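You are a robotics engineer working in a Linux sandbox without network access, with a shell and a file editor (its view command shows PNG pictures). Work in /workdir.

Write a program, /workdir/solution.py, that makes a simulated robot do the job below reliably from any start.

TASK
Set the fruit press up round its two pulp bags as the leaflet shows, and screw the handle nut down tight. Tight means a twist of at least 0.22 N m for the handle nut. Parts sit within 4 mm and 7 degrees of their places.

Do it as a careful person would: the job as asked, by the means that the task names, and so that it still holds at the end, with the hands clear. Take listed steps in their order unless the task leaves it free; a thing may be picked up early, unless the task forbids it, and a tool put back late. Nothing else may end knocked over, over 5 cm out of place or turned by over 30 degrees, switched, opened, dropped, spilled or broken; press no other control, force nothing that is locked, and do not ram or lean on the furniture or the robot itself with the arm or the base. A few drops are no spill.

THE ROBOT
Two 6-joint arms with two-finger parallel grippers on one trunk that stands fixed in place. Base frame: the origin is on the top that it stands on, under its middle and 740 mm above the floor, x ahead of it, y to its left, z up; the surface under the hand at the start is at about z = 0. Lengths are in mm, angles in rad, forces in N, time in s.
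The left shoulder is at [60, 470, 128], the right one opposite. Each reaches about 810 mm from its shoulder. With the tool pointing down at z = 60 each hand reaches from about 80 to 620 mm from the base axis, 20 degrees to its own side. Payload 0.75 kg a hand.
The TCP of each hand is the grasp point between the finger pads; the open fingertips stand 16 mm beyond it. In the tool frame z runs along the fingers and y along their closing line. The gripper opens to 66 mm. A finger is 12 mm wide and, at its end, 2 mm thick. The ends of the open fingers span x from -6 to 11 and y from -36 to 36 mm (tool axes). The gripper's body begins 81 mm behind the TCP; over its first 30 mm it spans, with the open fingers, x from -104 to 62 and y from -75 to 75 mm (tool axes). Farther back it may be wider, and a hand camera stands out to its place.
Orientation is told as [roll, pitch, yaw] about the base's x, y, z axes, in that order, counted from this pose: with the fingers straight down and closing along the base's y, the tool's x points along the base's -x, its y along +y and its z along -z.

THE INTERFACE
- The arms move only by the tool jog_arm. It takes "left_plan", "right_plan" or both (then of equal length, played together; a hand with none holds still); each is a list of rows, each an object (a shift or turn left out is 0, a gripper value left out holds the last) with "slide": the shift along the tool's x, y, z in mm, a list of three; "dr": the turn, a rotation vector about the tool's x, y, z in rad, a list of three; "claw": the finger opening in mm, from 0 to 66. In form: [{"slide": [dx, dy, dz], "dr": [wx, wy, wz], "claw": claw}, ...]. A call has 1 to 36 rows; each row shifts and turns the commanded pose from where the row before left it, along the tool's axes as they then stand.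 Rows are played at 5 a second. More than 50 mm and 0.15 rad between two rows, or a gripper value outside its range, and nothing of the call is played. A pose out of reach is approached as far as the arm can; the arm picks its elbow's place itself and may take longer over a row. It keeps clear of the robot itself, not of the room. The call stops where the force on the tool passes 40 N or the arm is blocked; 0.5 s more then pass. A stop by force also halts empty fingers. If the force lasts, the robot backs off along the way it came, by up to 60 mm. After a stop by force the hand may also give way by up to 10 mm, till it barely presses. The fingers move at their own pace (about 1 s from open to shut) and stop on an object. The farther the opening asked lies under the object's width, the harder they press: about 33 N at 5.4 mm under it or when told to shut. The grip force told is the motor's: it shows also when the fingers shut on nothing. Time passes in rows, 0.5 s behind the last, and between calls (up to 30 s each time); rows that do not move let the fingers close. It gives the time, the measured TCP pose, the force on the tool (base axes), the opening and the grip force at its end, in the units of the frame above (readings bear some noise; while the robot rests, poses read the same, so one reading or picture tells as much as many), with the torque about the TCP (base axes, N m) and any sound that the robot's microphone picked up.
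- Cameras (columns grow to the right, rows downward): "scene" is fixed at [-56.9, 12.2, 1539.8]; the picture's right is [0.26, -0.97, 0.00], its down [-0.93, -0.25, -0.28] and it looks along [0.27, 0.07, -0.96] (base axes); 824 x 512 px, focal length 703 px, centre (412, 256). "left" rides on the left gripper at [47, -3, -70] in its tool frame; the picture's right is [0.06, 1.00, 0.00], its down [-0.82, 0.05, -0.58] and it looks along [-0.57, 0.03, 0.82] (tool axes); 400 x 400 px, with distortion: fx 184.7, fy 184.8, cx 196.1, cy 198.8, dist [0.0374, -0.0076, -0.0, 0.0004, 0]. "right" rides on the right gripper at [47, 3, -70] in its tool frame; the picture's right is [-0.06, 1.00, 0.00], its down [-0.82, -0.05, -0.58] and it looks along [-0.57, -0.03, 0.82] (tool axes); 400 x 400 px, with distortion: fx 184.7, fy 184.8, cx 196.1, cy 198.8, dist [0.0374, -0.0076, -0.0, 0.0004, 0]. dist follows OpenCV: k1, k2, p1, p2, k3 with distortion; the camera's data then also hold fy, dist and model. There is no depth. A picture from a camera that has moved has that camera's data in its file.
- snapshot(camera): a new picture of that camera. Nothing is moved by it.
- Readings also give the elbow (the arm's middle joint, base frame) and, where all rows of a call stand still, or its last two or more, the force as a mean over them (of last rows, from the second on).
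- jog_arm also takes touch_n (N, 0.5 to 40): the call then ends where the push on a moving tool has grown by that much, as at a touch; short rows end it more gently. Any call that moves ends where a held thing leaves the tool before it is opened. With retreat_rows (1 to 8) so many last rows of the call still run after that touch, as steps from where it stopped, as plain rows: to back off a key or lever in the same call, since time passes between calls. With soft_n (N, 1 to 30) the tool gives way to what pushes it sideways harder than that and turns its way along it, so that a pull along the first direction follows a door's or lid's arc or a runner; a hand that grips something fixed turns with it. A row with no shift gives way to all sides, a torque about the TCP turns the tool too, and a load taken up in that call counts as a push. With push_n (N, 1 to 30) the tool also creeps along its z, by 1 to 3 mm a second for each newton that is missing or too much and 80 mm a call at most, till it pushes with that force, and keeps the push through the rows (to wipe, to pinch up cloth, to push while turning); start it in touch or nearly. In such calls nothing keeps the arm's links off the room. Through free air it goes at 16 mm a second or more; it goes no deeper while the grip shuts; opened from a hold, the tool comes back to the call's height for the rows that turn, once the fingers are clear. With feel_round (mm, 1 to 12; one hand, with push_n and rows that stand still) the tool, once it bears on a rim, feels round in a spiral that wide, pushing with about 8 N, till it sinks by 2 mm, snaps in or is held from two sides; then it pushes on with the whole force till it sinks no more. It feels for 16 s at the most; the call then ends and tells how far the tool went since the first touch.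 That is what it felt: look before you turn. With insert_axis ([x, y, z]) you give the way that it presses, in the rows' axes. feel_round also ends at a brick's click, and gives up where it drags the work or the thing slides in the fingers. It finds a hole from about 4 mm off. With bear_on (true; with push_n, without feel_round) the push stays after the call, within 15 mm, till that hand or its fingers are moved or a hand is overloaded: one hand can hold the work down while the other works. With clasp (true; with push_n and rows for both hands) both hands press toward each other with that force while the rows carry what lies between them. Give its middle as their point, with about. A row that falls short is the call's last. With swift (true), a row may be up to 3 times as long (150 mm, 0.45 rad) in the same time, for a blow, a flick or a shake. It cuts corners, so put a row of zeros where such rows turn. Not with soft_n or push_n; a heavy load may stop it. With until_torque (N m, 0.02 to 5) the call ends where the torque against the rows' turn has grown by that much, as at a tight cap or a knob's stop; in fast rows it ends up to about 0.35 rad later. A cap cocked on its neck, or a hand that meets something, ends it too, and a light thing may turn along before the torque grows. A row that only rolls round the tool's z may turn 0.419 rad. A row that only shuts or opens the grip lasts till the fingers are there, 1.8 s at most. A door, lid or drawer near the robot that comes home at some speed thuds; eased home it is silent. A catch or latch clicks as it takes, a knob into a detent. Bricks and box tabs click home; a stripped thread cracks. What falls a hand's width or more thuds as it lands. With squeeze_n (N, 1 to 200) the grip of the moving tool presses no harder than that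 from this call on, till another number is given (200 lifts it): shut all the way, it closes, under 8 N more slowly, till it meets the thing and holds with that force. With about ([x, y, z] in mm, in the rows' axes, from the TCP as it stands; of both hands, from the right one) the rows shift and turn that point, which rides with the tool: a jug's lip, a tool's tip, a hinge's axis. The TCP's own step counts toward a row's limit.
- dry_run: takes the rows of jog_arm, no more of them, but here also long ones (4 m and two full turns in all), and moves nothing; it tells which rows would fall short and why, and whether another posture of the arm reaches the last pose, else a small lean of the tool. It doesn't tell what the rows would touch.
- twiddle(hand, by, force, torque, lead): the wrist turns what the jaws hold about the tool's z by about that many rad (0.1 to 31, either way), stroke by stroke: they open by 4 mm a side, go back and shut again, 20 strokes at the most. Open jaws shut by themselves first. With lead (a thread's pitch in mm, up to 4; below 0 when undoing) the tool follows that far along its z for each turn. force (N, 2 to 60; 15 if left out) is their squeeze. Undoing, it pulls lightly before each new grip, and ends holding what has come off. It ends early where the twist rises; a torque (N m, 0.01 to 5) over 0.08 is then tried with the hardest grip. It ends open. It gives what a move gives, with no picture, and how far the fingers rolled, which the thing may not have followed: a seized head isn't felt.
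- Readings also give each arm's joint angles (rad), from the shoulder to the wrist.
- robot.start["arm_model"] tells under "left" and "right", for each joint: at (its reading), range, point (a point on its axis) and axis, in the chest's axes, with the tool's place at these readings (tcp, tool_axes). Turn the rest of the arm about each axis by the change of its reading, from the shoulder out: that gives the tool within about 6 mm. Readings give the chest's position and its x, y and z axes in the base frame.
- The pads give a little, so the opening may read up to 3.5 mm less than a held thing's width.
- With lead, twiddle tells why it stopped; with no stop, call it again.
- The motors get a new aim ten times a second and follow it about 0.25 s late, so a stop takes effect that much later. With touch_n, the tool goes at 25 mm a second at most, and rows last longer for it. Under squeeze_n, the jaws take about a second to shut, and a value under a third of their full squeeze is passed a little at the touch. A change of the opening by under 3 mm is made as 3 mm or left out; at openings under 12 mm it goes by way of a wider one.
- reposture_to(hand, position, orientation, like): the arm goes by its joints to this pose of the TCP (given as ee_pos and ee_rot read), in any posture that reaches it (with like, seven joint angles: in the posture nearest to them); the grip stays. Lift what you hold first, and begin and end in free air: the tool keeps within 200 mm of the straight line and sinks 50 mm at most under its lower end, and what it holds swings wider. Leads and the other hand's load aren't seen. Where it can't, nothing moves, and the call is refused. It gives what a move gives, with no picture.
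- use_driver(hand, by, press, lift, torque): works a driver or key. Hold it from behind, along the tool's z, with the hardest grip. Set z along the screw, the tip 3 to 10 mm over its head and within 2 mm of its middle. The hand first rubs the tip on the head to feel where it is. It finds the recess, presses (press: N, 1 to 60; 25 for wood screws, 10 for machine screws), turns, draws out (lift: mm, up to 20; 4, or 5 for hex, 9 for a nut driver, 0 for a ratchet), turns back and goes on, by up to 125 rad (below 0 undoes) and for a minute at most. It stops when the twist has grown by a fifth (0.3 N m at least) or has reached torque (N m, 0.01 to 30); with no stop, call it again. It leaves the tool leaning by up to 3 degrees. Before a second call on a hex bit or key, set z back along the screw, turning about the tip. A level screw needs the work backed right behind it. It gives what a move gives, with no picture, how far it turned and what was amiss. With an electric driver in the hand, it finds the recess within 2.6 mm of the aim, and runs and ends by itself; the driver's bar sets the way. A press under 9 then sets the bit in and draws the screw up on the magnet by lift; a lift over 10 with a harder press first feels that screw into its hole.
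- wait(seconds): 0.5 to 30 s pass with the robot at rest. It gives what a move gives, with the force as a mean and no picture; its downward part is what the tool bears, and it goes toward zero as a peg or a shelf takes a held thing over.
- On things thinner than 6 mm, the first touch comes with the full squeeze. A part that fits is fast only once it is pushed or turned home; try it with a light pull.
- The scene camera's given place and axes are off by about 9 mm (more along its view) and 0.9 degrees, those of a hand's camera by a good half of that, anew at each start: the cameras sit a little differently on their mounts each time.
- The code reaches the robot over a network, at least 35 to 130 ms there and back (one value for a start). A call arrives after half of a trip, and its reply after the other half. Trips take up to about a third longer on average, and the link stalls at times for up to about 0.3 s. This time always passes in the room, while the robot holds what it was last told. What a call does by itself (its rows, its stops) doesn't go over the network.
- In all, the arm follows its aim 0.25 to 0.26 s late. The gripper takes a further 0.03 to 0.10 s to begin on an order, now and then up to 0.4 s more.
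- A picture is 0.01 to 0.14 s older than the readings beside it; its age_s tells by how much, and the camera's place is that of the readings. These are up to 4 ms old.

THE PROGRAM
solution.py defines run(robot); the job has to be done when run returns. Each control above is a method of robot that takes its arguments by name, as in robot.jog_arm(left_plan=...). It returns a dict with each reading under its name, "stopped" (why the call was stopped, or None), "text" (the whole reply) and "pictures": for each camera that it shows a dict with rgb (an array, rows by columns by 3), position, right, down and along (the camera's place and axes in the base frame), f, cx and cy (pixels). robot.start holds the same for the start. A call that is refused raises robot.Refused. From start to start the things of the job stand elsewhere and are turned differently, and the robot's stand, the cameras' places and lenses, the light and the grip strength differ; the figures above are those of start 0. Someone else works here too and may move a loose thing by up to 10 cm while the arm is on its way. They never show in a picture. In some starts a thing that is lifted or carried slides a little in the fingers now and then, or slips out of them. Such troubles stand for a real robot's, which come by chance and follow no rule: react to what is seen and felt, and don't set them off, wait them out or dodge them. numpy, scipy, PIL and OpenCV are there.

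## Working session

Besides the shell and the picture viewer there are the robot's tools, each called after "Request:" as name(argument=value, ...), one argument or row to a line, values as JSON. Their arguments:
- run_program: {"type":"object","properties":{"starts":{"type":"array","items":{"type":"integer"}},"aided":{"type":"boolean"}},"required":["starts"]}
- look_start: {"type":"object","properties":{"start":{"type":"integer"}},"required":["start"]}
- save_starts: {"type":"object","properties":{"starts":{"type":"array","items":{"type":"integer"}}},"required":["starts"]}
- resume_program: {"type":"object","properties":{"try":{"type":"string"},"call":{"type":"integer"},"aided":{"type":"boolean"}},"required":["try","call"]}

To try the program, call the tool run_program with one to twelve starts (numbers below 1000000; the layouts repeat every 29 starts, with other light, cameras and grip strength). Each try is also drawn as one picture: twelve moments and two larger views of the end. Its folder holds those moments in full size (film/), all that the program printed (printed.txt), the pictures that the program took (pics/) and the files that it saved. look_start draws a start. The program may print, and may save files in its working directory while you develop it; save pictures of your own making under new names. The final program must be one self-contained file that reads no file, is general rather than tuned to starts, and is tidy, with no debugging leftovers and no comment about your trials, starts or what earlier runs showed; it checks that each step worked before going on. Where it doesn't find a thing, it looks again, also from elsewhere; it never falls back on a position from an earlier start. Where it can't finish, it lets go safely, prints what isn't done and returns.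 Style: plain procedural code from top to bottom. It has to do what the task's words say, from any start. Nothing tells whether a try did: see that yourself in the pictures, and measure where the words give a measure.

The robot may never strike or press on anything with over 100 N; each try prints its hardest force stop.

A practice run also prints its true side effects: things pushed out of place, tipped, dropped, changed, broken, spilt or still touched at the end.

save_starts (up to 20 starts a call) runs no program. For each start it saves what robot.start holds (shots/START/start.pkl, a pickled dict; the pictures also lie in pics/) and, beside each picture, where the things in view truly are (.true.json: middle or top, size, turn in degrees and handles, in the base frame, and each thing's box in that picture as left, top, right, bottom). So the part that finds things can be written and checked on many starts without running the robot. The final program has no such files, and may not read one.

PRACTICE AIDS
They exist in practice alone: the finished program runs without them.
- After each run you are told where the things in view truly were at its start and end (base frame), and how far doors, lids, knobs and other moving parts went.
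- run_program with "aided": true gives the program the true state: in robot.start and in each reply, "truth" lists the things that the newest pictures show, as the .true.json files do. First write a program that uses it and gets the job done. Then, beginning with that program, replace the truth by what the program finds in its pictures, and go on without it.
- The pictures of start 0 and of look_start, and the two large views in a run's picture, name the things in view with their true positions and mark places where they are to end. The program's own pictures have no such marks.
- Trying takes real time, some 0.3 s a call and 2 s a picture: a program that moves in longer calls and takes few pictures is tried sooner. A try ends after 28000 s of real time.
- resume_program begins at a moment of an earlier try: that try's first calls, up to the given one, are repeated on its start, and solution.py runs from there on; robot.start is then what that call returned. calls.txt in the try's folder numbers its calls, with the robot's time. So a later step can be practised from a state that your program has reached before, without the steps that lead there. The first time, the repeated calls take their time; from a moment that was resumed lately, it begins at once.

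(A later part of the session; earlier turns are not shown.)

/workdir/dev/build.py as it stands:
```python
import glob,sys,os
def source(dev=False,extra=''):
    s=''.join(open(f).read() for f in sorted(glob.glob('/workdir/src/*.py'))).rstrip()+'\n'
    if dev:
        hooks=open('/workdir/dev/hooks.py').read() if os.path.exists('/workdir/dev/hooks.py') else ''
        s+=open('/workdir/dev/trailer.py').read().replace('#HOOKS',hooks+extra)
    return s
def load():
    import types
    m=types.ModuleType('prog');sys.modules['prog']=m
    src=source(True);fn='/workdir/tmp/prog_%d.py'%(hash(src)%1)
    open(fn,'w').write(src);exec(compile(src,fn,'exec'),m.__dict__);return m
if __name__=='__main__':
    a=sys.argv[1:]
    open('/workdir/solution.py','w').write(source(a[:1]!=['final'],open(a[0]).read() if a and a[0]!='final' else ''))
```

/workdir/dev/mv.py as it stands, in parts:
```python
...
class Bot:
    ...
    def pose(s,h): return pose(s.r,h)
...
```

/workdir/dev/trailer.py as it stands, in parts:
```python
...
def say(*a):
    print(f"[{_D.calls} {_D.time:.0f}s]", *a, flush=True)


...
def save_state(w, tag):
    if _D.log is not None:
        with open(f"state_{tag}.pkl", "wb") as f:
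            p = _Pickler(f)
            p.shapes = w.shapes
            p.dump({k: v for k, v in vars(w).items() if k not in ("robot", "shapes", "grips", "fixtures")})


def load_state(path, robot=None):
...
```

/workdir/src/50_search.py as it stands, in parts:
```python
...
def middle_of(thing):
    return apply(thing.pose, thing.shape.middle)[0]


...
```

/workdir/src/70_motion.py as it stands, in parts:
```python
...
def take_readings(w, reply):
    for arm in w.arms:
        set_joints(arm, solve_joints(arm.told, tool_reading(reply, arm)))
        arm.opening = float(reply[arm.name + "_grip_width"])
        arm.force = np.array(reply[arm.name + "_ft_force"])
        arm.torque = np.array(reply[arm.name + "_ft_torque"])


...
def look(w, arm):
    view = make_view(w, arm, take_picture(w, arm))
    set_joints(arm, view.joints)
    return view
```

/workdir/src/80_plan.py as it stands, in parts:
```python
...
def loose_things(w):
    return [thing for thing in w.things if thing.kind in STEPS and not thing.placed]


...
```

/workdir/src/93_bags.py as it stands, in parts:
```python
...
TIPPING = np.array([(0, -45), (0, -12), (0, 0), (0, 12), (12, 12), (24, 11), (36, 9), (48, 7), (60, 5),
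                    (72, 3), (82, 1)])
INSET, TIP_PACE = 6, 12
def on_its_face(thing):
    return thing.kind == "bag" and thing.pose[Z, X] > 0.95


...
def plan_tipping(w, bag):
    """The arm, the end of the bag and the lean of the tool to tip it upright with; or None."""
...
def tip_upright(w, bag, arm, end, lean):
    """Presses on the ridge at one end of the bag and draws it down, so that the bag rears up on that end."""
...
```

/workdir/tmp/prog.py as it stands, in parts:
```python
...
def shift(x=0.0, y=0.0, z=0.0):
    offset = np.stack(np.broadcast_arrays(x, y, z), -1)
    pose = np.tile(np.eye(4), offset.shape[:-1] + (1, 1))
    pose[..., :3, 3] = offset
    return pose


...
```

Request:
resume_program(
  try="033_start96",
  call=174,
)

```text
start 96: the program ran to its end; ended at 431 s after 2 calls; force stops 0; side effects: none; picture: runs/034_start96/film.png
truly, at the start (base frame, mm): press base middle [400.0, 92.0, 124.0], turned -91.0 degrees; cage floor middle [325.0, 325.0, 12.0], turned -90.0 degrees; oak stave middle [411.0, 521.0, 60.0], turned -50.0 degrees; oak stave middle [621.0, 580.0, 60.0], turned 176.0 degrees; oak stave middle [511.0, 258.0, 68.0], turned 58.0 degrees; oak stave middle [633.0, 494.0, 60.0], turned -65.0 degrees; oak stave middle [544.0, 505.0, 68.0], turned -90.0 degrees; oak stave middle [438.0, 275.0, 60.0], turned -45.0 degrees; oak stave middle [145.0, 348.0, 60.0], turned -32.0 degrees; oak stave middle [548.0, 613.0, 60.0], turned 9.0 degrees; cage hoop middle [269.0, 554.0, 9.0], turned 64.0 degrees; pulp bag middle [639.0, 112.0, 46.0], turned -134.0 degrees; half-moon board middle [344.0, -228.0, 20.0], turned 96.0 degrees; press block middle [169.0, -65.0, 17.0], turned 12.0 degrees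; pulp bag middle [521.0, -157.0, 46.0], turned -59.0 degrees; half-moon board middle [487.0, -391.0, 20.0], turned 112.0 degrees
truly, at the end (base frame, mm): press base middle [400.0, 92.0, 124.0], turned -91.0 degrees; cage floor middle [405.0, 92.0, 62.0], turned -92.0 degrees; oak stave middle [411.0, 521.0, 60.0], turned -50.0 degrees; oak stave middle [621.0, 580.0, 60.0], turned 176.0 degrees; oak stave middle [511.0, 258.0, 68.0], turned 58.0 degrees; oak stave middle [633.0, 494.0, 60.0], turned -65.0 degrees; oak stave middle [544.0, 505.0, 68.0], turned -90.0 degrees; oak stave middle [438.0, 275.0, 60.0], turned -45.0 degrees; oak stave middle [145.0, 348.0, 60.0], turned -32.0 degrees; oak stave middle [548.0, 613.0, 60.0], turned 9.0 degrees; cage hoop middle [269.0, 554.0, 9.0], turned 64.0 degrees; pulp bag middle [326.0, 424.0, 20.0], turned -2.0 degrees; half-moon board middle [344.0, -228.0, 20.0], turned 96.0 degrees; press block middle [169.0, -65.0, 17.0], turned 12.0 degrees; pulp bag middle [375.0, 91.0, 102.0], turned 89.0 degrees; half-moon board middle [487.0, -391.0, 20.0], turned 112.0 degrees
[0 427s] left [-0.64  0.   -0.77]
[2 431s] CRASH Traceback (most recent call last):
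  File "solution.py", line 3000, in run
    _run(_Proxy(robot))
    ~~~~^^^^^^^^^^^^^^^
  File "solution.py", line 2991, in run
    tip_upright(w, bag, *plan)
    ~~~~~~~~~~~^^^^^^^^^^^^^^^
  File "solution.py", line 2599, in tip_upright
    locate(w, arm, bag)
    ~~~~~~^^^^^^^^^^^^^
  File "solution.py", line 2898, in g
    r = f(*a, **k)
  File "solution.py", line 2269, in locate
    raise RuntimeError(f"a {thing.kind} is no longer as it was")
RuntimeError: a bag is no longer as it was

[2 431s] END cpu 1 MB 121
```

```bash
cd /workdir && cat > tmp/r3.py <<'E'

def run(robot):
    global look_closely, INSET, TIP_PACE, TIPPING
    w = load_state("/workdir/runs/033_start96/state_rec_c44.pkl", robot)
    take_readings(w, robot.start)
    bag = [t for t in loose_things(w) if t.kind == "bag"][0]
    bag.pose = shift(*((326, 430, 21) - middle_of(bag))) @ bag.pose
    look_closely(w, bag)
    bag = [t for t in loose_things(w) if t.kind == "bag"][0]
    say(bag.pose.round(3).tolist(), bag.merit)
    save_state(w, "found")
    if on_its_face(bag):
        look_closely = lambda *a: None
        plan = plan_tipping(w, bag)
        say(plan[0].name, plan[2][0][:3, 2])
        tip_upright(w, bag, *plan)
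        look(w, plan[0])
E
python dev/build.py tmp/r3.py
```

```text
(no output)
```

Request:
resume_program(
  try="033_start96",
  call=174,
)

```text
start 96: the program ran to its end; ended at 471 s after 16 calls; force stops 0; side effects: none; picture: runs/035_start96/film.png
truly, at the start (base frame, mm): press base middle [400.0, 92.0, 124.0], turned -91.0 degrees; cage floor middle [325.0, 325.0, 12.0], turned -90.0 degrees; oak stave middle [411.0, 521.0, 60.0], turned -50.0 degrees; oak stave middle [621.0, 580.0, 60.0], turned 176.0 degrees; oak stave middle [511.0, 258.0, 68.0], turned 58.0 degrees; oak stave middle [633.0, 494.0, 60.0], turned -65.0 degrees; oak stave middle [544.0, 505.0, 68.0], turned -90.0 degrees; oak stave middle [438.0, 275.0, 60.0], turned -45.0 degrees; oak stave middle [145.0, 348.0, 60.0], turned -32.0 degrees; oak stave middle [548.0, 613.0, 60.0], turned 9.0 degrees; cage hoop middle [269.0, 554.0, 9.0], turned 64.0 degrees; pulp bag middle [639.0, 112.0, 46.0], turned -134.0 degrees; half-moon board middle [344.0, -228.0, 20.0], turned 96.0 degrees; press block middle [169.0, -65.0, 17.0], turned 12.0 degrees; pulp bag middle [521.0, -157.0, 46.0], turned -59.0 degrees; half-moon board middle [487.0, -391.0, 20.0], turned 112.0 degrees
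truly, at the end (base frame, mm): press base middle [400.0, 92.0, 124.0], turned -91.0 degrees; cage floor middle [405.0, 92.0, 62.0], turned -92.0 degrees; oak stave middle [411.0, 521.0, 60.0], turned -50.0 degrees; oak stave middle [621.0, 580.0, 60.0], turned 176.0 degrees; oak stave middle [511.0, 258.0, 68.0], turned 58.0 degrees; oak stave middle [633.0, 494.0, 60.0], turned -65.0 degrees; oak stave middle [544.0, 505.0, 68.0], turned -90.0 degrees; oak stave middle [438.0, 275.0, 60.0], turned -45.0 degrees; oak stave middle [145.0, 348.0, 60.0], turned -32.0 degrees; oak stave middle [548.0, 613.0, 60.0], turned 9.0 degrees; cage hoop middle [269.0, 554.0, 9.0], turned 64.0 degrees; pulp bag middle [326.0, 424.0, 20.0], turned -2.0 degrees; half-moon board middle [344.0, -228.0, 20.0], turned 96.0 degrees; press block middle [169.0, -65.0, 17.0], turned 12.0 degrees; pulp bag middle [375.0, 91.0, 102.0], turned 89.0 degrees; half-moon board middle [487.0, -391.0, 20.0], turned 112.0 degrees
[16 471s] [[0.105, 0.994, -0.024, 325.558], [-0.016, -0.022, -1.0, 476.481], [-0.994, 0.105, 0.013, 20.587], [0.0, 0.0, 0.0, 1.0]] 0.749757729360626
[16 471s] END cpu 4 MB 203
```

```bash
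cd /workdir && ls && wc -l src/*.py && cat dev/build.py
```

```text
bench
dev
pics
runs
shots
solution.py
src
start0
tmp
    81 src/10_geometry.py
    99 src/20_arms.py
   199 src/30_parts.py
   300 src/40_vision.py
   265 src/50_search.py
   150 src/55_fallen.py
   214 src/60_room.py
   151 src/70_motion.py
   572 src/80_plan.py
   200 src/85_survey.py
   266 src/90_handle.py
    56 src/92_staves.py
    52 src/93_bags.py
   110 src/95_nut.py
   112 src/99_run.py
  2827 total
import glob,sys,os
def source(dev=False,extra=''):
    s=''.join(open(f).read() for f in sorted(glob.glob('/workdir/src/*.py'))).rstrip()+'\n'
    if dev:
        hooks=open('/workdir/dev/hooks.py').read() if os.path.exists('/workdir/dev/hooks.py') else ''
        s+=open('/workdir/dev/trailer.py').read().replace('#HOOKS',hooks+extra)
    return s
def load():
    import types
    m=types.ModuleType('prog');sys.modules['prog']=m
    src=source(True);fn='/workdir/tmp/prog_%d.py'%(hash(src)%1)
    open(fn,'w').write(src);exec(compile(src,fn,'exec'),m.__dict__);return m
if __name__=='__main__':
    a=sys.argv[1:]
    open('/workdir/solution.py','w').write(source(a[:1]!=['final'],open(a[0]).read() if a and a[0]!='final' else ''))
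```

```bash
cd /workdir && cat src/93_bags.py && cat src/99_run.py && cat tmp/r2.py && cat tmp/r3.py
```

```text
# ---------------------------------------------------------------- standing up a bag that lies on its flat side

# How a fingertip tips it: by how many degrees it has turned, and how far under its ridge the tip aims.
TIPPING = np.array([(0, -45), (0, -12), (0, 0), (0, 12), (12, 12), (24, 11), (36, 9), (48, 7), (60, 5),
                    (72, 3), (82, 1)])
INSET, TIP_PACE = 6, 12


def on_its_face(thing):
    return thing.kind == "bag" and thing.pose[Z, X] > 0.95


def tipping_ways(pose, leans, path):
    """For each lean of the tool, a fingertip's way on a bag's ridge, round the lower edge of its foot."""
    edge = pose @ shift(-19.8) @ turn(Y, np.pi / 2)
    tips = edge @ turn(Y, path[:, 0] * DEG) @ shift(-INSET, 0, 40 - path[:, 1])
    tools = turn(Z, heading(edge)) @ leans
    tools = tools @ shift(np.where(tools[:, Z, X] < 0, -9, 1), 0, -16)
    return shift(*tips[:, :3, 3].T) @ tools[:, None]


def plan_tipping(w, bag):
    """The arm, the end of the bag and the lean of the tool to tip it upright with; or None."""
    azimuth, tilt, roll = corners(range(120, 241, 15), range(30, 61, 10), (0, 180)).T * DEG
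    leans, shut = leaning(azimuth, tilt, roll), np.zeros(len(tilt))
    skew = (azimuth - np.pi) ** 2 + np.where(np.tan(tilt) * np.cos(azimuth) < -0.5, 0, np.inf)
    room, ends, prices = make_room(w, [bag]), flips(bag.shape)[:2], []
    for end in ends:
        upright = bag.pose @ end @ shift(-19.8) @ turn(Y, np.pi / 2) @ shift(19.8)
        crowded = room.query(some_points(bag.shape, upright))[0].min() < 4
        ways = tipping_ways(bag.pose @ end, leans, np.minimum(TIPPING[[0, 2, 7, 10]], (90, 0)))
        prices.append([skew + 10 * crowded + rate(room, arm, ways, shut, None) for arm in w.arms])
    for end, arm, lean in cheapest(np.array(prices)):
        return w.arms[arm], ends[end], leans[[lean]]
    return None


def tip_upright(w, bag, arm, end, lean):
    """Presses on the ridge at one end of the bag and draws it down, so that the bag rears up on that end."""
    way = tipping_ways(bag.pose @ end, lean, TIPPING)[0]
    w.attempt = arm, way[2]
    travel(w, other_arm(w, arm), PARKED)
    travel(w, arm, solve_joints(arm, way[0]), WIDE_OPEN)
    locate(w, arm, bag)
    way, bag.sure = tipping_ways(bag.pose @ end, lean, TIPPING)[0], False
    set_fingers(w, arm, 0)
    settle(w, arm, way[1], 1)
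    drive(w, arm, solve_joints(arm, way[2:]), np.where(TIPPING[2:, 0] > 24, TIP_PACE, 4))
    glide(w, arm, shift(z=10) @ arm.tool @ shift(z=-55), 9)
    look_closely(w, bag)


# ---------------------------------------------------------------- the job

def holders(w):
    return [arm for arm in w.arms if arm.load]


def back_out(w, arm):
    """Lifts a load that has not found its place clear of it."""
    move, thing = w.move, arm.load
    if move.stations is not None and norm(thing.pose[:2, 3] - move.seat[:2, 3]) < 15:
        for station in move.stations[::-1]:
            if height_over(thing, station) < 0:
                glide(w, arm, station @ inv(arm.grip), 5)
    elif apply(thing.pose, thing.shape.skin)[:, Z].min() < LIFT / 2:
        glide(w, arm, shift(z=LIFT) @ arm.tool, 8)


def set_down_here(w, arm):
    """Lowers the load until it rests on something, and lets it go."""
    thing = arm.load
    lower(w, arm, shift(z=-apply(thing.pose, thing.shape.skin)[:, Z].min()) @ thing.pose, 0)
    thing.sure = False
    let_go(w, arm, min(arm.opening + GAPE, WIDE_OPEN))


def free_hands(w):
    """Draws the hands back from whatever they are close to, and sets down what they hold."""
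    for arm in w.arms:
        if arm.load:
            back_out(w, arm)
            measure_load(w, arm, None, 10, True)
        elif finger_gap(w, arm) < 12:
            let_go(w, arm, min(max(arm.opening + GAPE, 20), WIDE_OPEN))
    for _ in range(3):
        for arm in holders(w):
            move = plan_held(w, arm, False)
            if move:
                carry_out(w, move)
            else:
                set_down_here(w, arm)


def work_on(w, spot):
    """Carries on with the job after a mishap at this spot, to its end or to the next mishap."""
    free_hands(w)
    find_again(w, spot)
    for _ in range(80):
        if not next_kind(w):
            return screw_down(w)
        w.attempt, w.last_spot, move = None, None, plan_move(w)
        if not move:
            for thing in of_kind(w, next_kind(w)):
                thing.sure = thing.placed or thing.held
            raise RuntimeError(f"a {next_kind(w)} is not to be found or not to be reached")
        if move.thing.kind == "board" and move.goal != "table" and not holders(w):
            straighten_staves(w)
        carry_out(w, move)
    raise RuntimeError("the work does not get on")


def assemble(w):
    """Does the job, trying again after mishaps as long as that gets it further; tells if it is done."""
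    placed, fruitless, spot = 0, 0, None
    while fruitless < 10:
        try:
            work_on(w, spot)
            return True
        except (RuntimeError, ValueError, w.robot.Refused) as mishap:
            print(f"Mishap: {mishap}.")
        spot, now = w.last_spot, sum(thing.placed for thing in w.things)
        placed, fruitless = max(placed, now), 1 if now > placed else fruitless + 1
        for arm in w.arms:
            arm.failures = arm.failures[-6:] if fruitless > 1 else []
        if w.attempt:
            w.attempt[0].failures.append(w.attempt[1])
        w.attempt = None
    return False


def drop_loads(w):
    for arm in holders(w):
        set_down_here(w, arm)


def park(w):
    for arm in w.arms:
        go(w, arm, PARKED)


def withdraw(w):
    """Leaves the hands empty and clear of the press."""
    for step in (free_hands, drop_loads, park):
        try:
            step(w)
        except (RuntimeError, ValueError, w.robot.Refused) as mishap:
            print(f"Mishap while withdrawing: {mishap}.")


def run(robot):
    w = make_world(robot)
    rise_from_start(w)
    while not w.things and w.surveys < 3:
        map_table(w, survey(w, swing))
    if w.things and assemble(w):
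        print("The press is set up and its nut is tight.")
    else:
        left = [kind for kind in STEPS
                if sum(thing.placed for thing in of_kind(w, kind)) < KINDS[kind].count]
        print(f"Not done: {''.join(f'placing the {kind}, ' for kind in left)}tightening the nut.")
    withdraw(w)

class _Done(Exception):
    pass

_CASES = {789: ("026_start114/state_16_board_c451", "block"), 182: ("026_start99/state_rec_c61", None),
          296: ("026_start96/state_04_bag_c133", "stave")}
_plan, _stop = plan_move, [None]
def plan_move(w):
    if _stop[0] and next_kind(w) == _stop[0]:
        raise _Done
    return _plan(w)

_work = work_on
def run(robot):
    global work_on
    name, _stop[0] = _CASES[min(_CASES, key=lambda t: abs(t - robot.start["time"]))]
    w = load_state(f"/workdir/runs/{name}.pkl", robot)
    take_readings(w, robot.start)
    first = ["rec" in name]
    def work_on(w, spot):
        if first[0]:
            first[0], spot = False, w.last_spot
        return _work(w, spot)
    try:
        say("RESULT", assemble(w))
    except _Done:
        pass
    withdraw(w)

def run(robot):
    global look_closely, INSET, TIP_PACE, TIPPING
    w = load_state("/workdir/runs/033_start96/state_rec_c44.pkl", robot)
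    take_readings(w, robot.start)
    bag = [t for t in loose_things(w) if t.kind == "bag"][0]
    bag.pose = shift(*((326, 430, 21) - middle_of(bag))) @ bag.pose
    look_closely(w, bag)
    bag = [t for t in loose_things(w) if t.kind == "bag"][0]
    say(bag.pose.round(3).tolist(), bag.merit)
    save_state(w, "found")
    if on_its_face(bag):
        look_closely = lambda *a: None
        plan = plan_tipping(w, bag)
        say(plan[0].name, plan[2][0][:3, 2])
        tip_upright(w, bag, *plan)
        look(w, plan[0])
```

```bash
cd /workdir && cat src/70_motion.py src/90_handle.py
```

```text
# ---------------------------------------------------------------- moving the arms

# Per joint, in rad: the lag from friction, and what each mm of the hand's lever adds to it and to the sag.
FRICTION_LAG = np.array([2.8, -1.8, 2.5, 2.5, 3, 2]) / 1e3
FRICTION_GROWTH = np.array([0, 3.1, 1.5, 0, 0, 0]) / 1e5
SAG_GROWTH = np.array([0, 3.7, 3, 0, 0, 0]) / 1e5
TURN_LEVER = 333.0


def tool_reading(reply, arm):
    pose = shift(*reply[arm.name + "_ee_pos"])
    pose[:3, :3] = Rotation.from_euler("xyz", reply[arm.name + "_ee_rot"]).as_matrix()
    return pose @ FINGERS_DOWN


def set_joints(arm, joints):
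    arm.joints, arm.tool = joints, tool_pose(arm, joints)
    if arm.load:
        arm.load.pose = arm.tool @ arm.grip


def take_readings(w, reply):
    for arm in w.arms:
        set_joints(arm, solve_joints(arm.told, tool_reading(reply, arm)))
        arm.opening = float(reply[arm.name + "_grip_width"])
        arm.force = np.array(reply[arm.name + "_ft_force"])
        arm.torque = np.array(reply[arm.name + "_ft_torque"])


def jog(w, arm, rows, **options):
    """Plays the rows. Raises if the load is lost or the arm is stopped; a torque stop is returned."""
    for first in range(0, len(rows), 36):
        reply = w.robot.jog_arm(**{arm.name + "_plan": rows[first:first + 36]}, **options)
        take_readings(w, reply)
        stop, w.last_spot = reply["stopped"], arm.tool[:3, 3]
        if stop:
            arm.lead = np.array([0, 1, 1, 0, 0, 0.0])
        if arm.load and (arm.opening < arm.held_width / 2 - 0.5 or "left the tool" in str(stop)):
            lost, arm.load = arm.load, None
            forget(w, lost)
            raise RuntimeError(f"a {lost.kind} slipped out of the {arm.name} hand")
        if stop and "until_torque" not in options:
            raise RuntimeError(f"the {arm.name} arm was {stop.split(';')[0]}")
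        if stop:
            return stop
    return None


def set_fingers(w, arm, opening, **options):
    jog(w, arm, [{"claw": float(opening)}], **options)


def straight(start, end, spacing=8):
    """Poses along the straight way from one pose to another, without the first."""
    step = pose_step(inv(start) @ end)
    count = int(max(norm(step[:3]), TURN_LEVER * norm(step[3:])) / spacing) + 1
    return np.array([start @ step_pose(step * (k + 1) / count) for k in range(count)])


def aims_for(arm, joints):
    """Tool poses that lead the soft arm through these postures against its weight and friction."""
    upper, fore, _, tool = links(arm.told, joints)
    levers = np.zeros_like(joints)
    for k, link in ((1, upper), (2, fore)):
        levers[:, k] = norm((tool @ shift(z=-110) - link)[:, :2, 3], axis=1)
    bands = np.maximum(FRICTION_LAG + FRICTION_GROWTH * levers, 0.002)
    leads = [arm.lead]
    for change in np.diff(joints, axis=0):
        leads.append(np.clip(leads[-1] + change / 0.002, -1, 1))
    arm.lead = leads[-1]
    return tool_pose(arm.told, joints + bands * leads - SAG_GROWTH * levers)


def drive(w, arm, path, pace, opening=None, **options):
    """Runs the arm through these joint angles at so many mm a row."""
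    path = np.vstack([arm.joints, path])
    tools = tool_pose(arm.told, path)
    steps = np.array([pose_step(step) for step in inv(tools[:-1]) @ tools[1:]])
    lengths = np.max([norm(steps[:, :3], axis=1), TURN_LEVER * norm(steps[:, 3:], axis=1),
                      230 * abs(np.diff(path, axis=0)).max(1)], 0) + 1e-6
    along = np.r_[0, np.cumsum(lengths)]
    fine = np.linspace(0, along[-1], 200)
    speed = np.interp(fine, along[1:], np.broadcast_to(pace, lengths.shape))
    speed[[0, -1]] = np.minimum(speed[[0, -1]], 2)
    speed = np.sqrt((speed ** 2 + 24 * abs(fine[:, None] - fine)).min(1))
    clock = np.r_[0, np.cumsum(np.diff(fine) * 2 / (speed[1:] + speed[:-1]))]
    marks = np.interp(np.linspace(0, clock[-1], int(clock[-1]) + 2), clock, fine)
    joints = np.stack([np.interp(marks, along, angles) for angles in path.T], 1)
    aims = aims_for(arm, joints)
    aims = np.vstack([aims[:1]] + [straight(*pair, 49.5) for pair in zip(aims, aims[1:])])
    rows = [{"slide": step[:3].tolist(), "dr": step[3:].tolist()}
            for step in map(pose_step, inv(aims[:-1]) @ aims[1:])]
    if opening is not None:
        rows[-min(len(rows), 6)]["claw"] = float(opening)
    return jog(w, arm, rows, **options)


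def glide(w, arm, tool, pace=10, opening=None):
    drive(w, arm, solve_joints(arm, straight(arm.tool, tool)), pace, opening)


def misfit(tool, goal, points):
    """How far the worst of these points of the tool is from its goal; the height counts less."""
    return norm((apply(tool, points) - apply(goal, points)) * (1, 1, 0.45), axis=1).max()


def settle(w, arm, tool, tolerance, points=corners([4], [-25, 25], [16])):
    """Corrects the soft arm until these points of the tool are within the tolerance; returns their error."""
    for attempt in range(9):
        error = misfit(arm.tool, tool, points)
        if error < tolerance * (1 + attempt / 8) or attempt == 8:
            return error
        glide(w, arm, arm.tool @ step_pose(pose_step(inv(arm.tool) @ tool) * (1 - 0.6 / (1 + error))), 6)


def go(w, arm, goal, opening=None):
    """Takes the arm to the goal if there is a clear way, and tells whether there was."""
    if norm((goal - arm.joints) * JOINT_LEVERS) < (40 if goal is PARKED else 2):
        if opening and abs(opening - arm.opening) > 1:
            set_fingers(w, arm, opening)
        return True
    route = find_route(w, arm, goal)
    if route is None:
        return False
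    path, gaps = route
    torques = shoulder_load(arm, path, MASSES.get(arm.load.kind, 0) if arm.load else 0)
    drive(w, arm, path, np.clip(0.9 * gaps, 8, np.interp(torques, (11.4, 12), (38, 5))), opening)
    if norm((arm.tool - tool_pose(arm, goal))[:3, 3]) > 22:
        set_joints(arm, goal)
        drive(w, arm, path[:-8:-1], 12)
        raise RuntimeError(f"the {arm.name} arm met something on its way")
    return True


def travel(w, arm, goal, opening=None):
    """Takes the arm to the goal, parking the other arm if it bars all ways."""
    if not go(w, arm, goal, opening):
        if not (go(w, other_arm(w, arm), PARKED) and go(w, arm, goal, opening)):
            raise RuntimeError(f"the {arm.name} arm finds no clear way")


def take_picture(w, arm):
    return w.robot.snapshot(camera=arm.name)["pictures"][arm.name]


def look(w, arm):
    view = make_view(w, arm, take_picture(w, arm))
    set_joints(arm, view.joints)
    return view


# ---------------------------------------------------------------- picking and placing

SQUEEZE = {"bag": 15}
IN_HAND_DOUBT = spread(2.5, 1, 2.5, 1.5, 3, 1.5)
FIXED_DOUBT = spread(0.15, 0.15, 0.15, 0.05, 0.05, 0.1)
SEATED_DOUBT = spread(0.4, 0.4, 0.3, 0.3, 0.3, 0.4)


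def make_way(w, move):
    """Parks the free arm if it stands where the working one has to go."""
    other = other_arm(w, move.arm)
    swept = cKDTree(arm_skin(move.arm, holder_postures(move), move.opening))
    if clearance(swept, other, other.joints, other.opening) < 19:
        travel(w, other, PARKED)


def locate(w, arm, thing):
    """Finds the thing afresh in a picture from the hand that is about to take it."""
    view, others = look(w, arm), [item for item in w.things if item is not thing]
    middle = shift(*middle_of(thing))
    nudges = [shift(x, y) @ turn(Z, yaw * DEG) for x, y, yaw in corners((-7, 0, 7), (-7, 0, 7), (-10, 10))]
    trials = []
    for poses in (look_alikes(thing.kind, thing.pose), middle @ nudges @ inv(middle) @ thing.pose):
        for pose in poses:
            trial = make_thing(w, thing.kind, pose, resting_doubt(pose, 4, 5, 2 if thing.held else 0.7))
            for spans in ((8, 5), (3, 2)):
                adjust([view], [trial], others + [trial], spans, free_views=False)
            trial.merit = trial.support * filling([view], trial, others)[0] - 0.1 * bool(trials)
            trials.append(trial)
        if max(trial.merit for trial in trials) > 0.55:
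            break
    best = max(trials, key=lambda trial: trial.merit)
    points = some_points(thing.shape, np.eye(4))
    if best.merit < 0.15 or misfit(best.pose, thing.pose, points) > 12:
        thing.sure = False
        raise RuntimeError(f"a {thing.kind} is no longer as it was")
    thing.pose, thing.merit = best.pose, best.merit


def let_go(w, arm, opening):
    if arm.load:
        arm.load.held, arm.load = False, None
    set_fingers(w, arm, opening)
    glide(w, arm, arm.tool @ shift(z=-55), 9)


def take_hold(w, move):
    """Looks at the thing from close by, goes in and shuts the fingers on it."""
    arm, thing = move.arm, move.thing
    locate(w, arm, thing)
    tool, thing.sure = thing.pose @ move.grip, False
    glide(w, arm, tool @ shift(z=-min(32, 12 + move.width)), 14)
    glide(w, arm, tool, 7)
    arrived = settle(w, arm, tool, 1.2) < 6
    if arrived:
        set_fingers(w, arm, 0, squeeze_n=SQUEEZE.get(thing.kind, 200))
    if not arrived or not move.width - 7 < arm.opening < max(move.width + 3, move.opening - 8):
        let_go(w, arm, move.opening)
        raise RuntimeError(f"the grip on a {thing.kind} missed")


def note_load(move, stance):
    """Notes that the thing now rides with the hand, and how it may be laid down."""
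    arm, thing = move.arm, move.thing
    arm.load, arm.grip, arm.held_width, arm.stance = thing, inv(move.hold), arm.opening, stance
    thing.held = thing.sure = True


def pick(w, move):
    arm = move.arm
    take_hold(w, move)
    note_load(move, shift(*-arm.tool[:3, 3]) @ arm.tool @ inv(move.hold))
    lifted = move.lift @ arm.tool
    glide(w, arm, lifted, 8)
    settle(w, arm, lifted, 4)
    arm.held_width = arm.opening


def press_parts(w):
    """The base and all that is in the press, as fixed marks for the cameras."""
    marks = [thing for thing in w.things if thing.kind == "base" or thing.placed]
    for thing in marks:
        thing.doubt = FIXED_DOUBT if thing.kind == "base" else SEATED_DOUBT
    return marks + [make_thing(w, "spindle", marks[0].pose, FIXED_DOUBT)]


def fit_to_press(w, views, things, span, carrier=None):
    """Fits the things in views that are themselves fitted to the press."""
    marks = press_parts(w)
    poses = [mark.pose for mark in marks]
    for spans in ((span, 0.6 * span), (2.5, 2)):
        adjust(views, things + marks, w.things, spans, carrier)
        for mark, pose in zip(marks, poses):
            mark.pose = pose
    if len(views) > 1 and max(view.support for view in views) < 0.25 and follow_press(w, views):
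        raise RuntimeError("the press has been pushed aside")


def seek_load(w, arm, views):
    """Finds a load that has sagged or turned in the fingers."""
    thing, pads = arm.load, arm.tool @ shift(*PAD_CENTRE)
    trials = []
    for x, z, degrees in [*corners([0], [0], (0, -8, 8, -17, 17, -27, 27)),
                          *corners((-6, 6), (-6, 6), (0, -12, 12)), (0, 15, 0)]:
        pose = pads @ shift(x, 0, z) @ turn(Y, degrees * DEG) @ inv(pads) @ arm.tool @ arm.grip
        trial = make_thing(w, thing.kind, pose, thing.doubt)
        scene = [trial if item is thing else item for item in w.things]
        adjust(views, [trial], scene, (9, 5, 2.5), free_views=False)
        trial.merit = trial.support * filling(views, trial, scene)[0] - norm((x, z, degrees)) / 300
        trials.append(trial)
    thing.pose = max(trials, key=lambda trial: trial.merit).pose


def measure_load(w, arm, watcher, span, doubtful=False):
    """Measures how the load sits in the fingers, against the press."""
    thing = arm.load
    thing.doubt = twists(inv(arm.grip) @ shift(*PAD_CENTRE)) @ IN_HAND_DOUBT
    if not doubtful:
        views = [look(w, camera) for camera in (arm, watcher) if camera]
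        fit_to_press(w, views, [thing], span, views[0])
    if doubtful or thing.support < 0.3:
        views = [look(w, camera) for camera in (arm, watcher) if camera]
        seek_load(w, arm, views)
        fit_to_press(w, views, [thing], 5, views[0])
    arm.grip = inv(arm.tool) @ thing.pose


def check_load(w, move, watcher, span):
    """Measures the load, and raises if it has turned so far that the hand no longer fits its way."""
    arm = move.arm
    measure_load(w, arm, watcher, span)
    way = put_tools(move.stations, inv(arm.grip)[None])
    if (norm(pose_step(arm.grip @ move.hold)[3:]) > 12 * DEG
            and np.isinf(rate(make_room(w), arm, way, np.array([move.opening]), None)[0])):
        raise RuntimeError(f"a {move.thing.kind} has turned in the fingers")


def foot_points(arm):
    shape = arm.load.shape
    return apply(arm.grip, corners(*np.c_[shape.low, shape.high][:2] * 0.8, [0]))


def bring_over(w, move, station, watcher):
    """Holds the load at the station, as the cameras see it."""
    arm = move.arm
    for attempt in range(3):
        settle(w, arm, station @ inv(arm.grip), 1.5, foot_points(arm))
        check_load(w, move, watcher, 5)
        if misfit(arm.tool, station @ inv(arm.grip), foot_points(arm)) < 3:
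            break
    settle(w, arm, station @ inv(arm.grip), 0.9, foot_points(arm))


def height_over(thing, seat):
    return thing.pose[Z, 3] - seat[Z, 3]


def jiggle(w, arm):
    """Shakes the load a little sideways and about its upright, to let it drop into its place."""
    pose, phase = arm.load.pose, np.linspace(0, 1, 34)[1:]
    swell = np.sin(np.pi * phase) ** 0.7
    poses = (shift(*(5 * swell * [np.cos(8 * np.pi * phase), np.sin(8 * np.pi * phase)])) @ pose
             @ turn(Z, 2.5 * DEG * swell * np.sin(5 * np.pi * phase)))
    drive(w, arm, solve_joints(arm, poses @ inv(arm.grip)), 5)


def lower(w, arm, seat, jiggles=2):
    """Lowers the load to its seat in short steps, until it meets something; tells whether it got there."""
    owed = 0.0
    while height_over(arm.load, seat) > 0.3:
        height = height_over(arm.load, seat)
        if owed > 3.5 and height < 3:
            break
        if owed > 6:
            if not jiggles:
                return False
            jiggles, step = jiggles - 1, 0
            jiggle(w, arm)
        else:
            step = min(height + 1.2, 9, 9 - owed)
            aside = np.clip(0.5 * (seat - arm.load.pose)[:2, 3], -1, 1)
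            glide(w, arm, shift(*aside, -step) @ arm.tool, 3)
        owed = max(0, owed + step - height + height_over(arm.load, seat))
    return True


def enter(w, arm, stations):
    """Lowers the load to the last station; one that goes in aslant is levelled on the way."""
    for aslant, level in zip(stations[:-1:2], stations[1::2]):
        if not lower(w, arm, aslant):
            return False
        glide(w, arm, level @ inv(arm.grip), 4)
    return lower(w, arm, stations[-1])


def put(w, move, watcher):
    arm, (far, near, *rest) = move.arm, move.stations
    travel(w, arm, solve_joints(arm, far @ inv(arm.grip)))
    check_load(w, move, watcher, 10)
    settle(w, arm, far @ inv(arm.grip), 2 if move.goal == "press" else 6, foot_points(arm))
    for attempt in range(4):
        glide(w, arm, near @ inv(arm.grip), 6)
        bring_over(w, move, near, watcher)
        if move.goal == "table":
            lower(w, arm, move.seat, 0)
        if move.goal == "table" or enter(w, arm, rest):
            return let_go(w, arm, move.opening)
    raise RuntimeError(f"a {move.thing.kind} does not go down into its place")


def check_seat(w, move):
    """Looks whether the thing sits in its place, and marks it as placed if so."""
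    thing, views, fits = move.thing, [look(w, arm) for arm in w.arms], []
    for drop in (12, 0) if thing.kind == "nut" else (0,):
        thing.pose, thing.doubt = shift(z=-drop) @ move.seat, spread(1.2, 1.2, 1, 1.2, 1.2, 1.5)
        fit_to_press(w, views, [thing], 5)
        fits.append((thing.support, thing.pose))
    support, thing.pose = max(fits, key=lambda fit: fit[0])
    thing.placed = thing.sure = (support > 0.25 and filling(views, thing, w.things)[0] > 0.6
                                 and sits_in(thing, move.seat))
    if not thing.placed:
        raise RuntimeError(f"a {thing.kind} does not sit right")


def hand_over(w, move):
    """Brings the load to where the hands meet, and lets the other hand take it."""
    giver, onward = move.arm, move.onward
    travel(w, giver, solve_joints(giver, move.seat @ inv(giver.grip)))
    facing = reach(onward.arm, move.thing.pose @ onward.grip @ shift(z=-STANDOFF))
    if np.isnan(facing).any() or not go(w, onward.arm, facing, onward.opening):
        raise RuntimeError("the hands cannot meet")
    measure_load(w, giver, onward.arm, 10, True)
    take_hold(w, onward)
    let_go(w, giver, move.opening)
    note_load(onward, np.eye(4))


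def post_watcher(w, move):
    """Takes the free hand to where it sees the thing arrive; returns that arm, or None."""
    vantage, watcher = plan_watch(w, move), other_arm(w, move.arm)
    return watcher if vantage is not None and go(w, watcher, vantage, WIDE_OPEN) else None


def carry_out(w, move):
    """Makes the move. After an unusual grip it only lifts and measures the thing, to be planned anew."""
    arm, thing, w.move = move.arm, move.thing, move
    w.attempt = arm, thing.pose @ move.grip
    make_way(w, move)
    if not arm.load:
        travel(w, arm, holder_postures(move)[0], move.opening)
    if not arm.load and not move.usual:
        pick(w, move)
        return measure_load(w, arm, None, 10, True)
    watcher = None if move.goal == "hand" else post_watcher(w, move)
    if not arm.load:
        pick(w, move)
    w.attempt = arm, move.seat @ move.hold
    if move.goal == "hand":
        return hand_over(w, move)
    put(w, move, watcher)
    if move.goal == "press":
        return check_seat(w, move)
    thing.pose, thing.regrips, thing.sure = move.seat, thing.regrips + 1, standing(move.seat)
    return locate(w, arm, thing)
```

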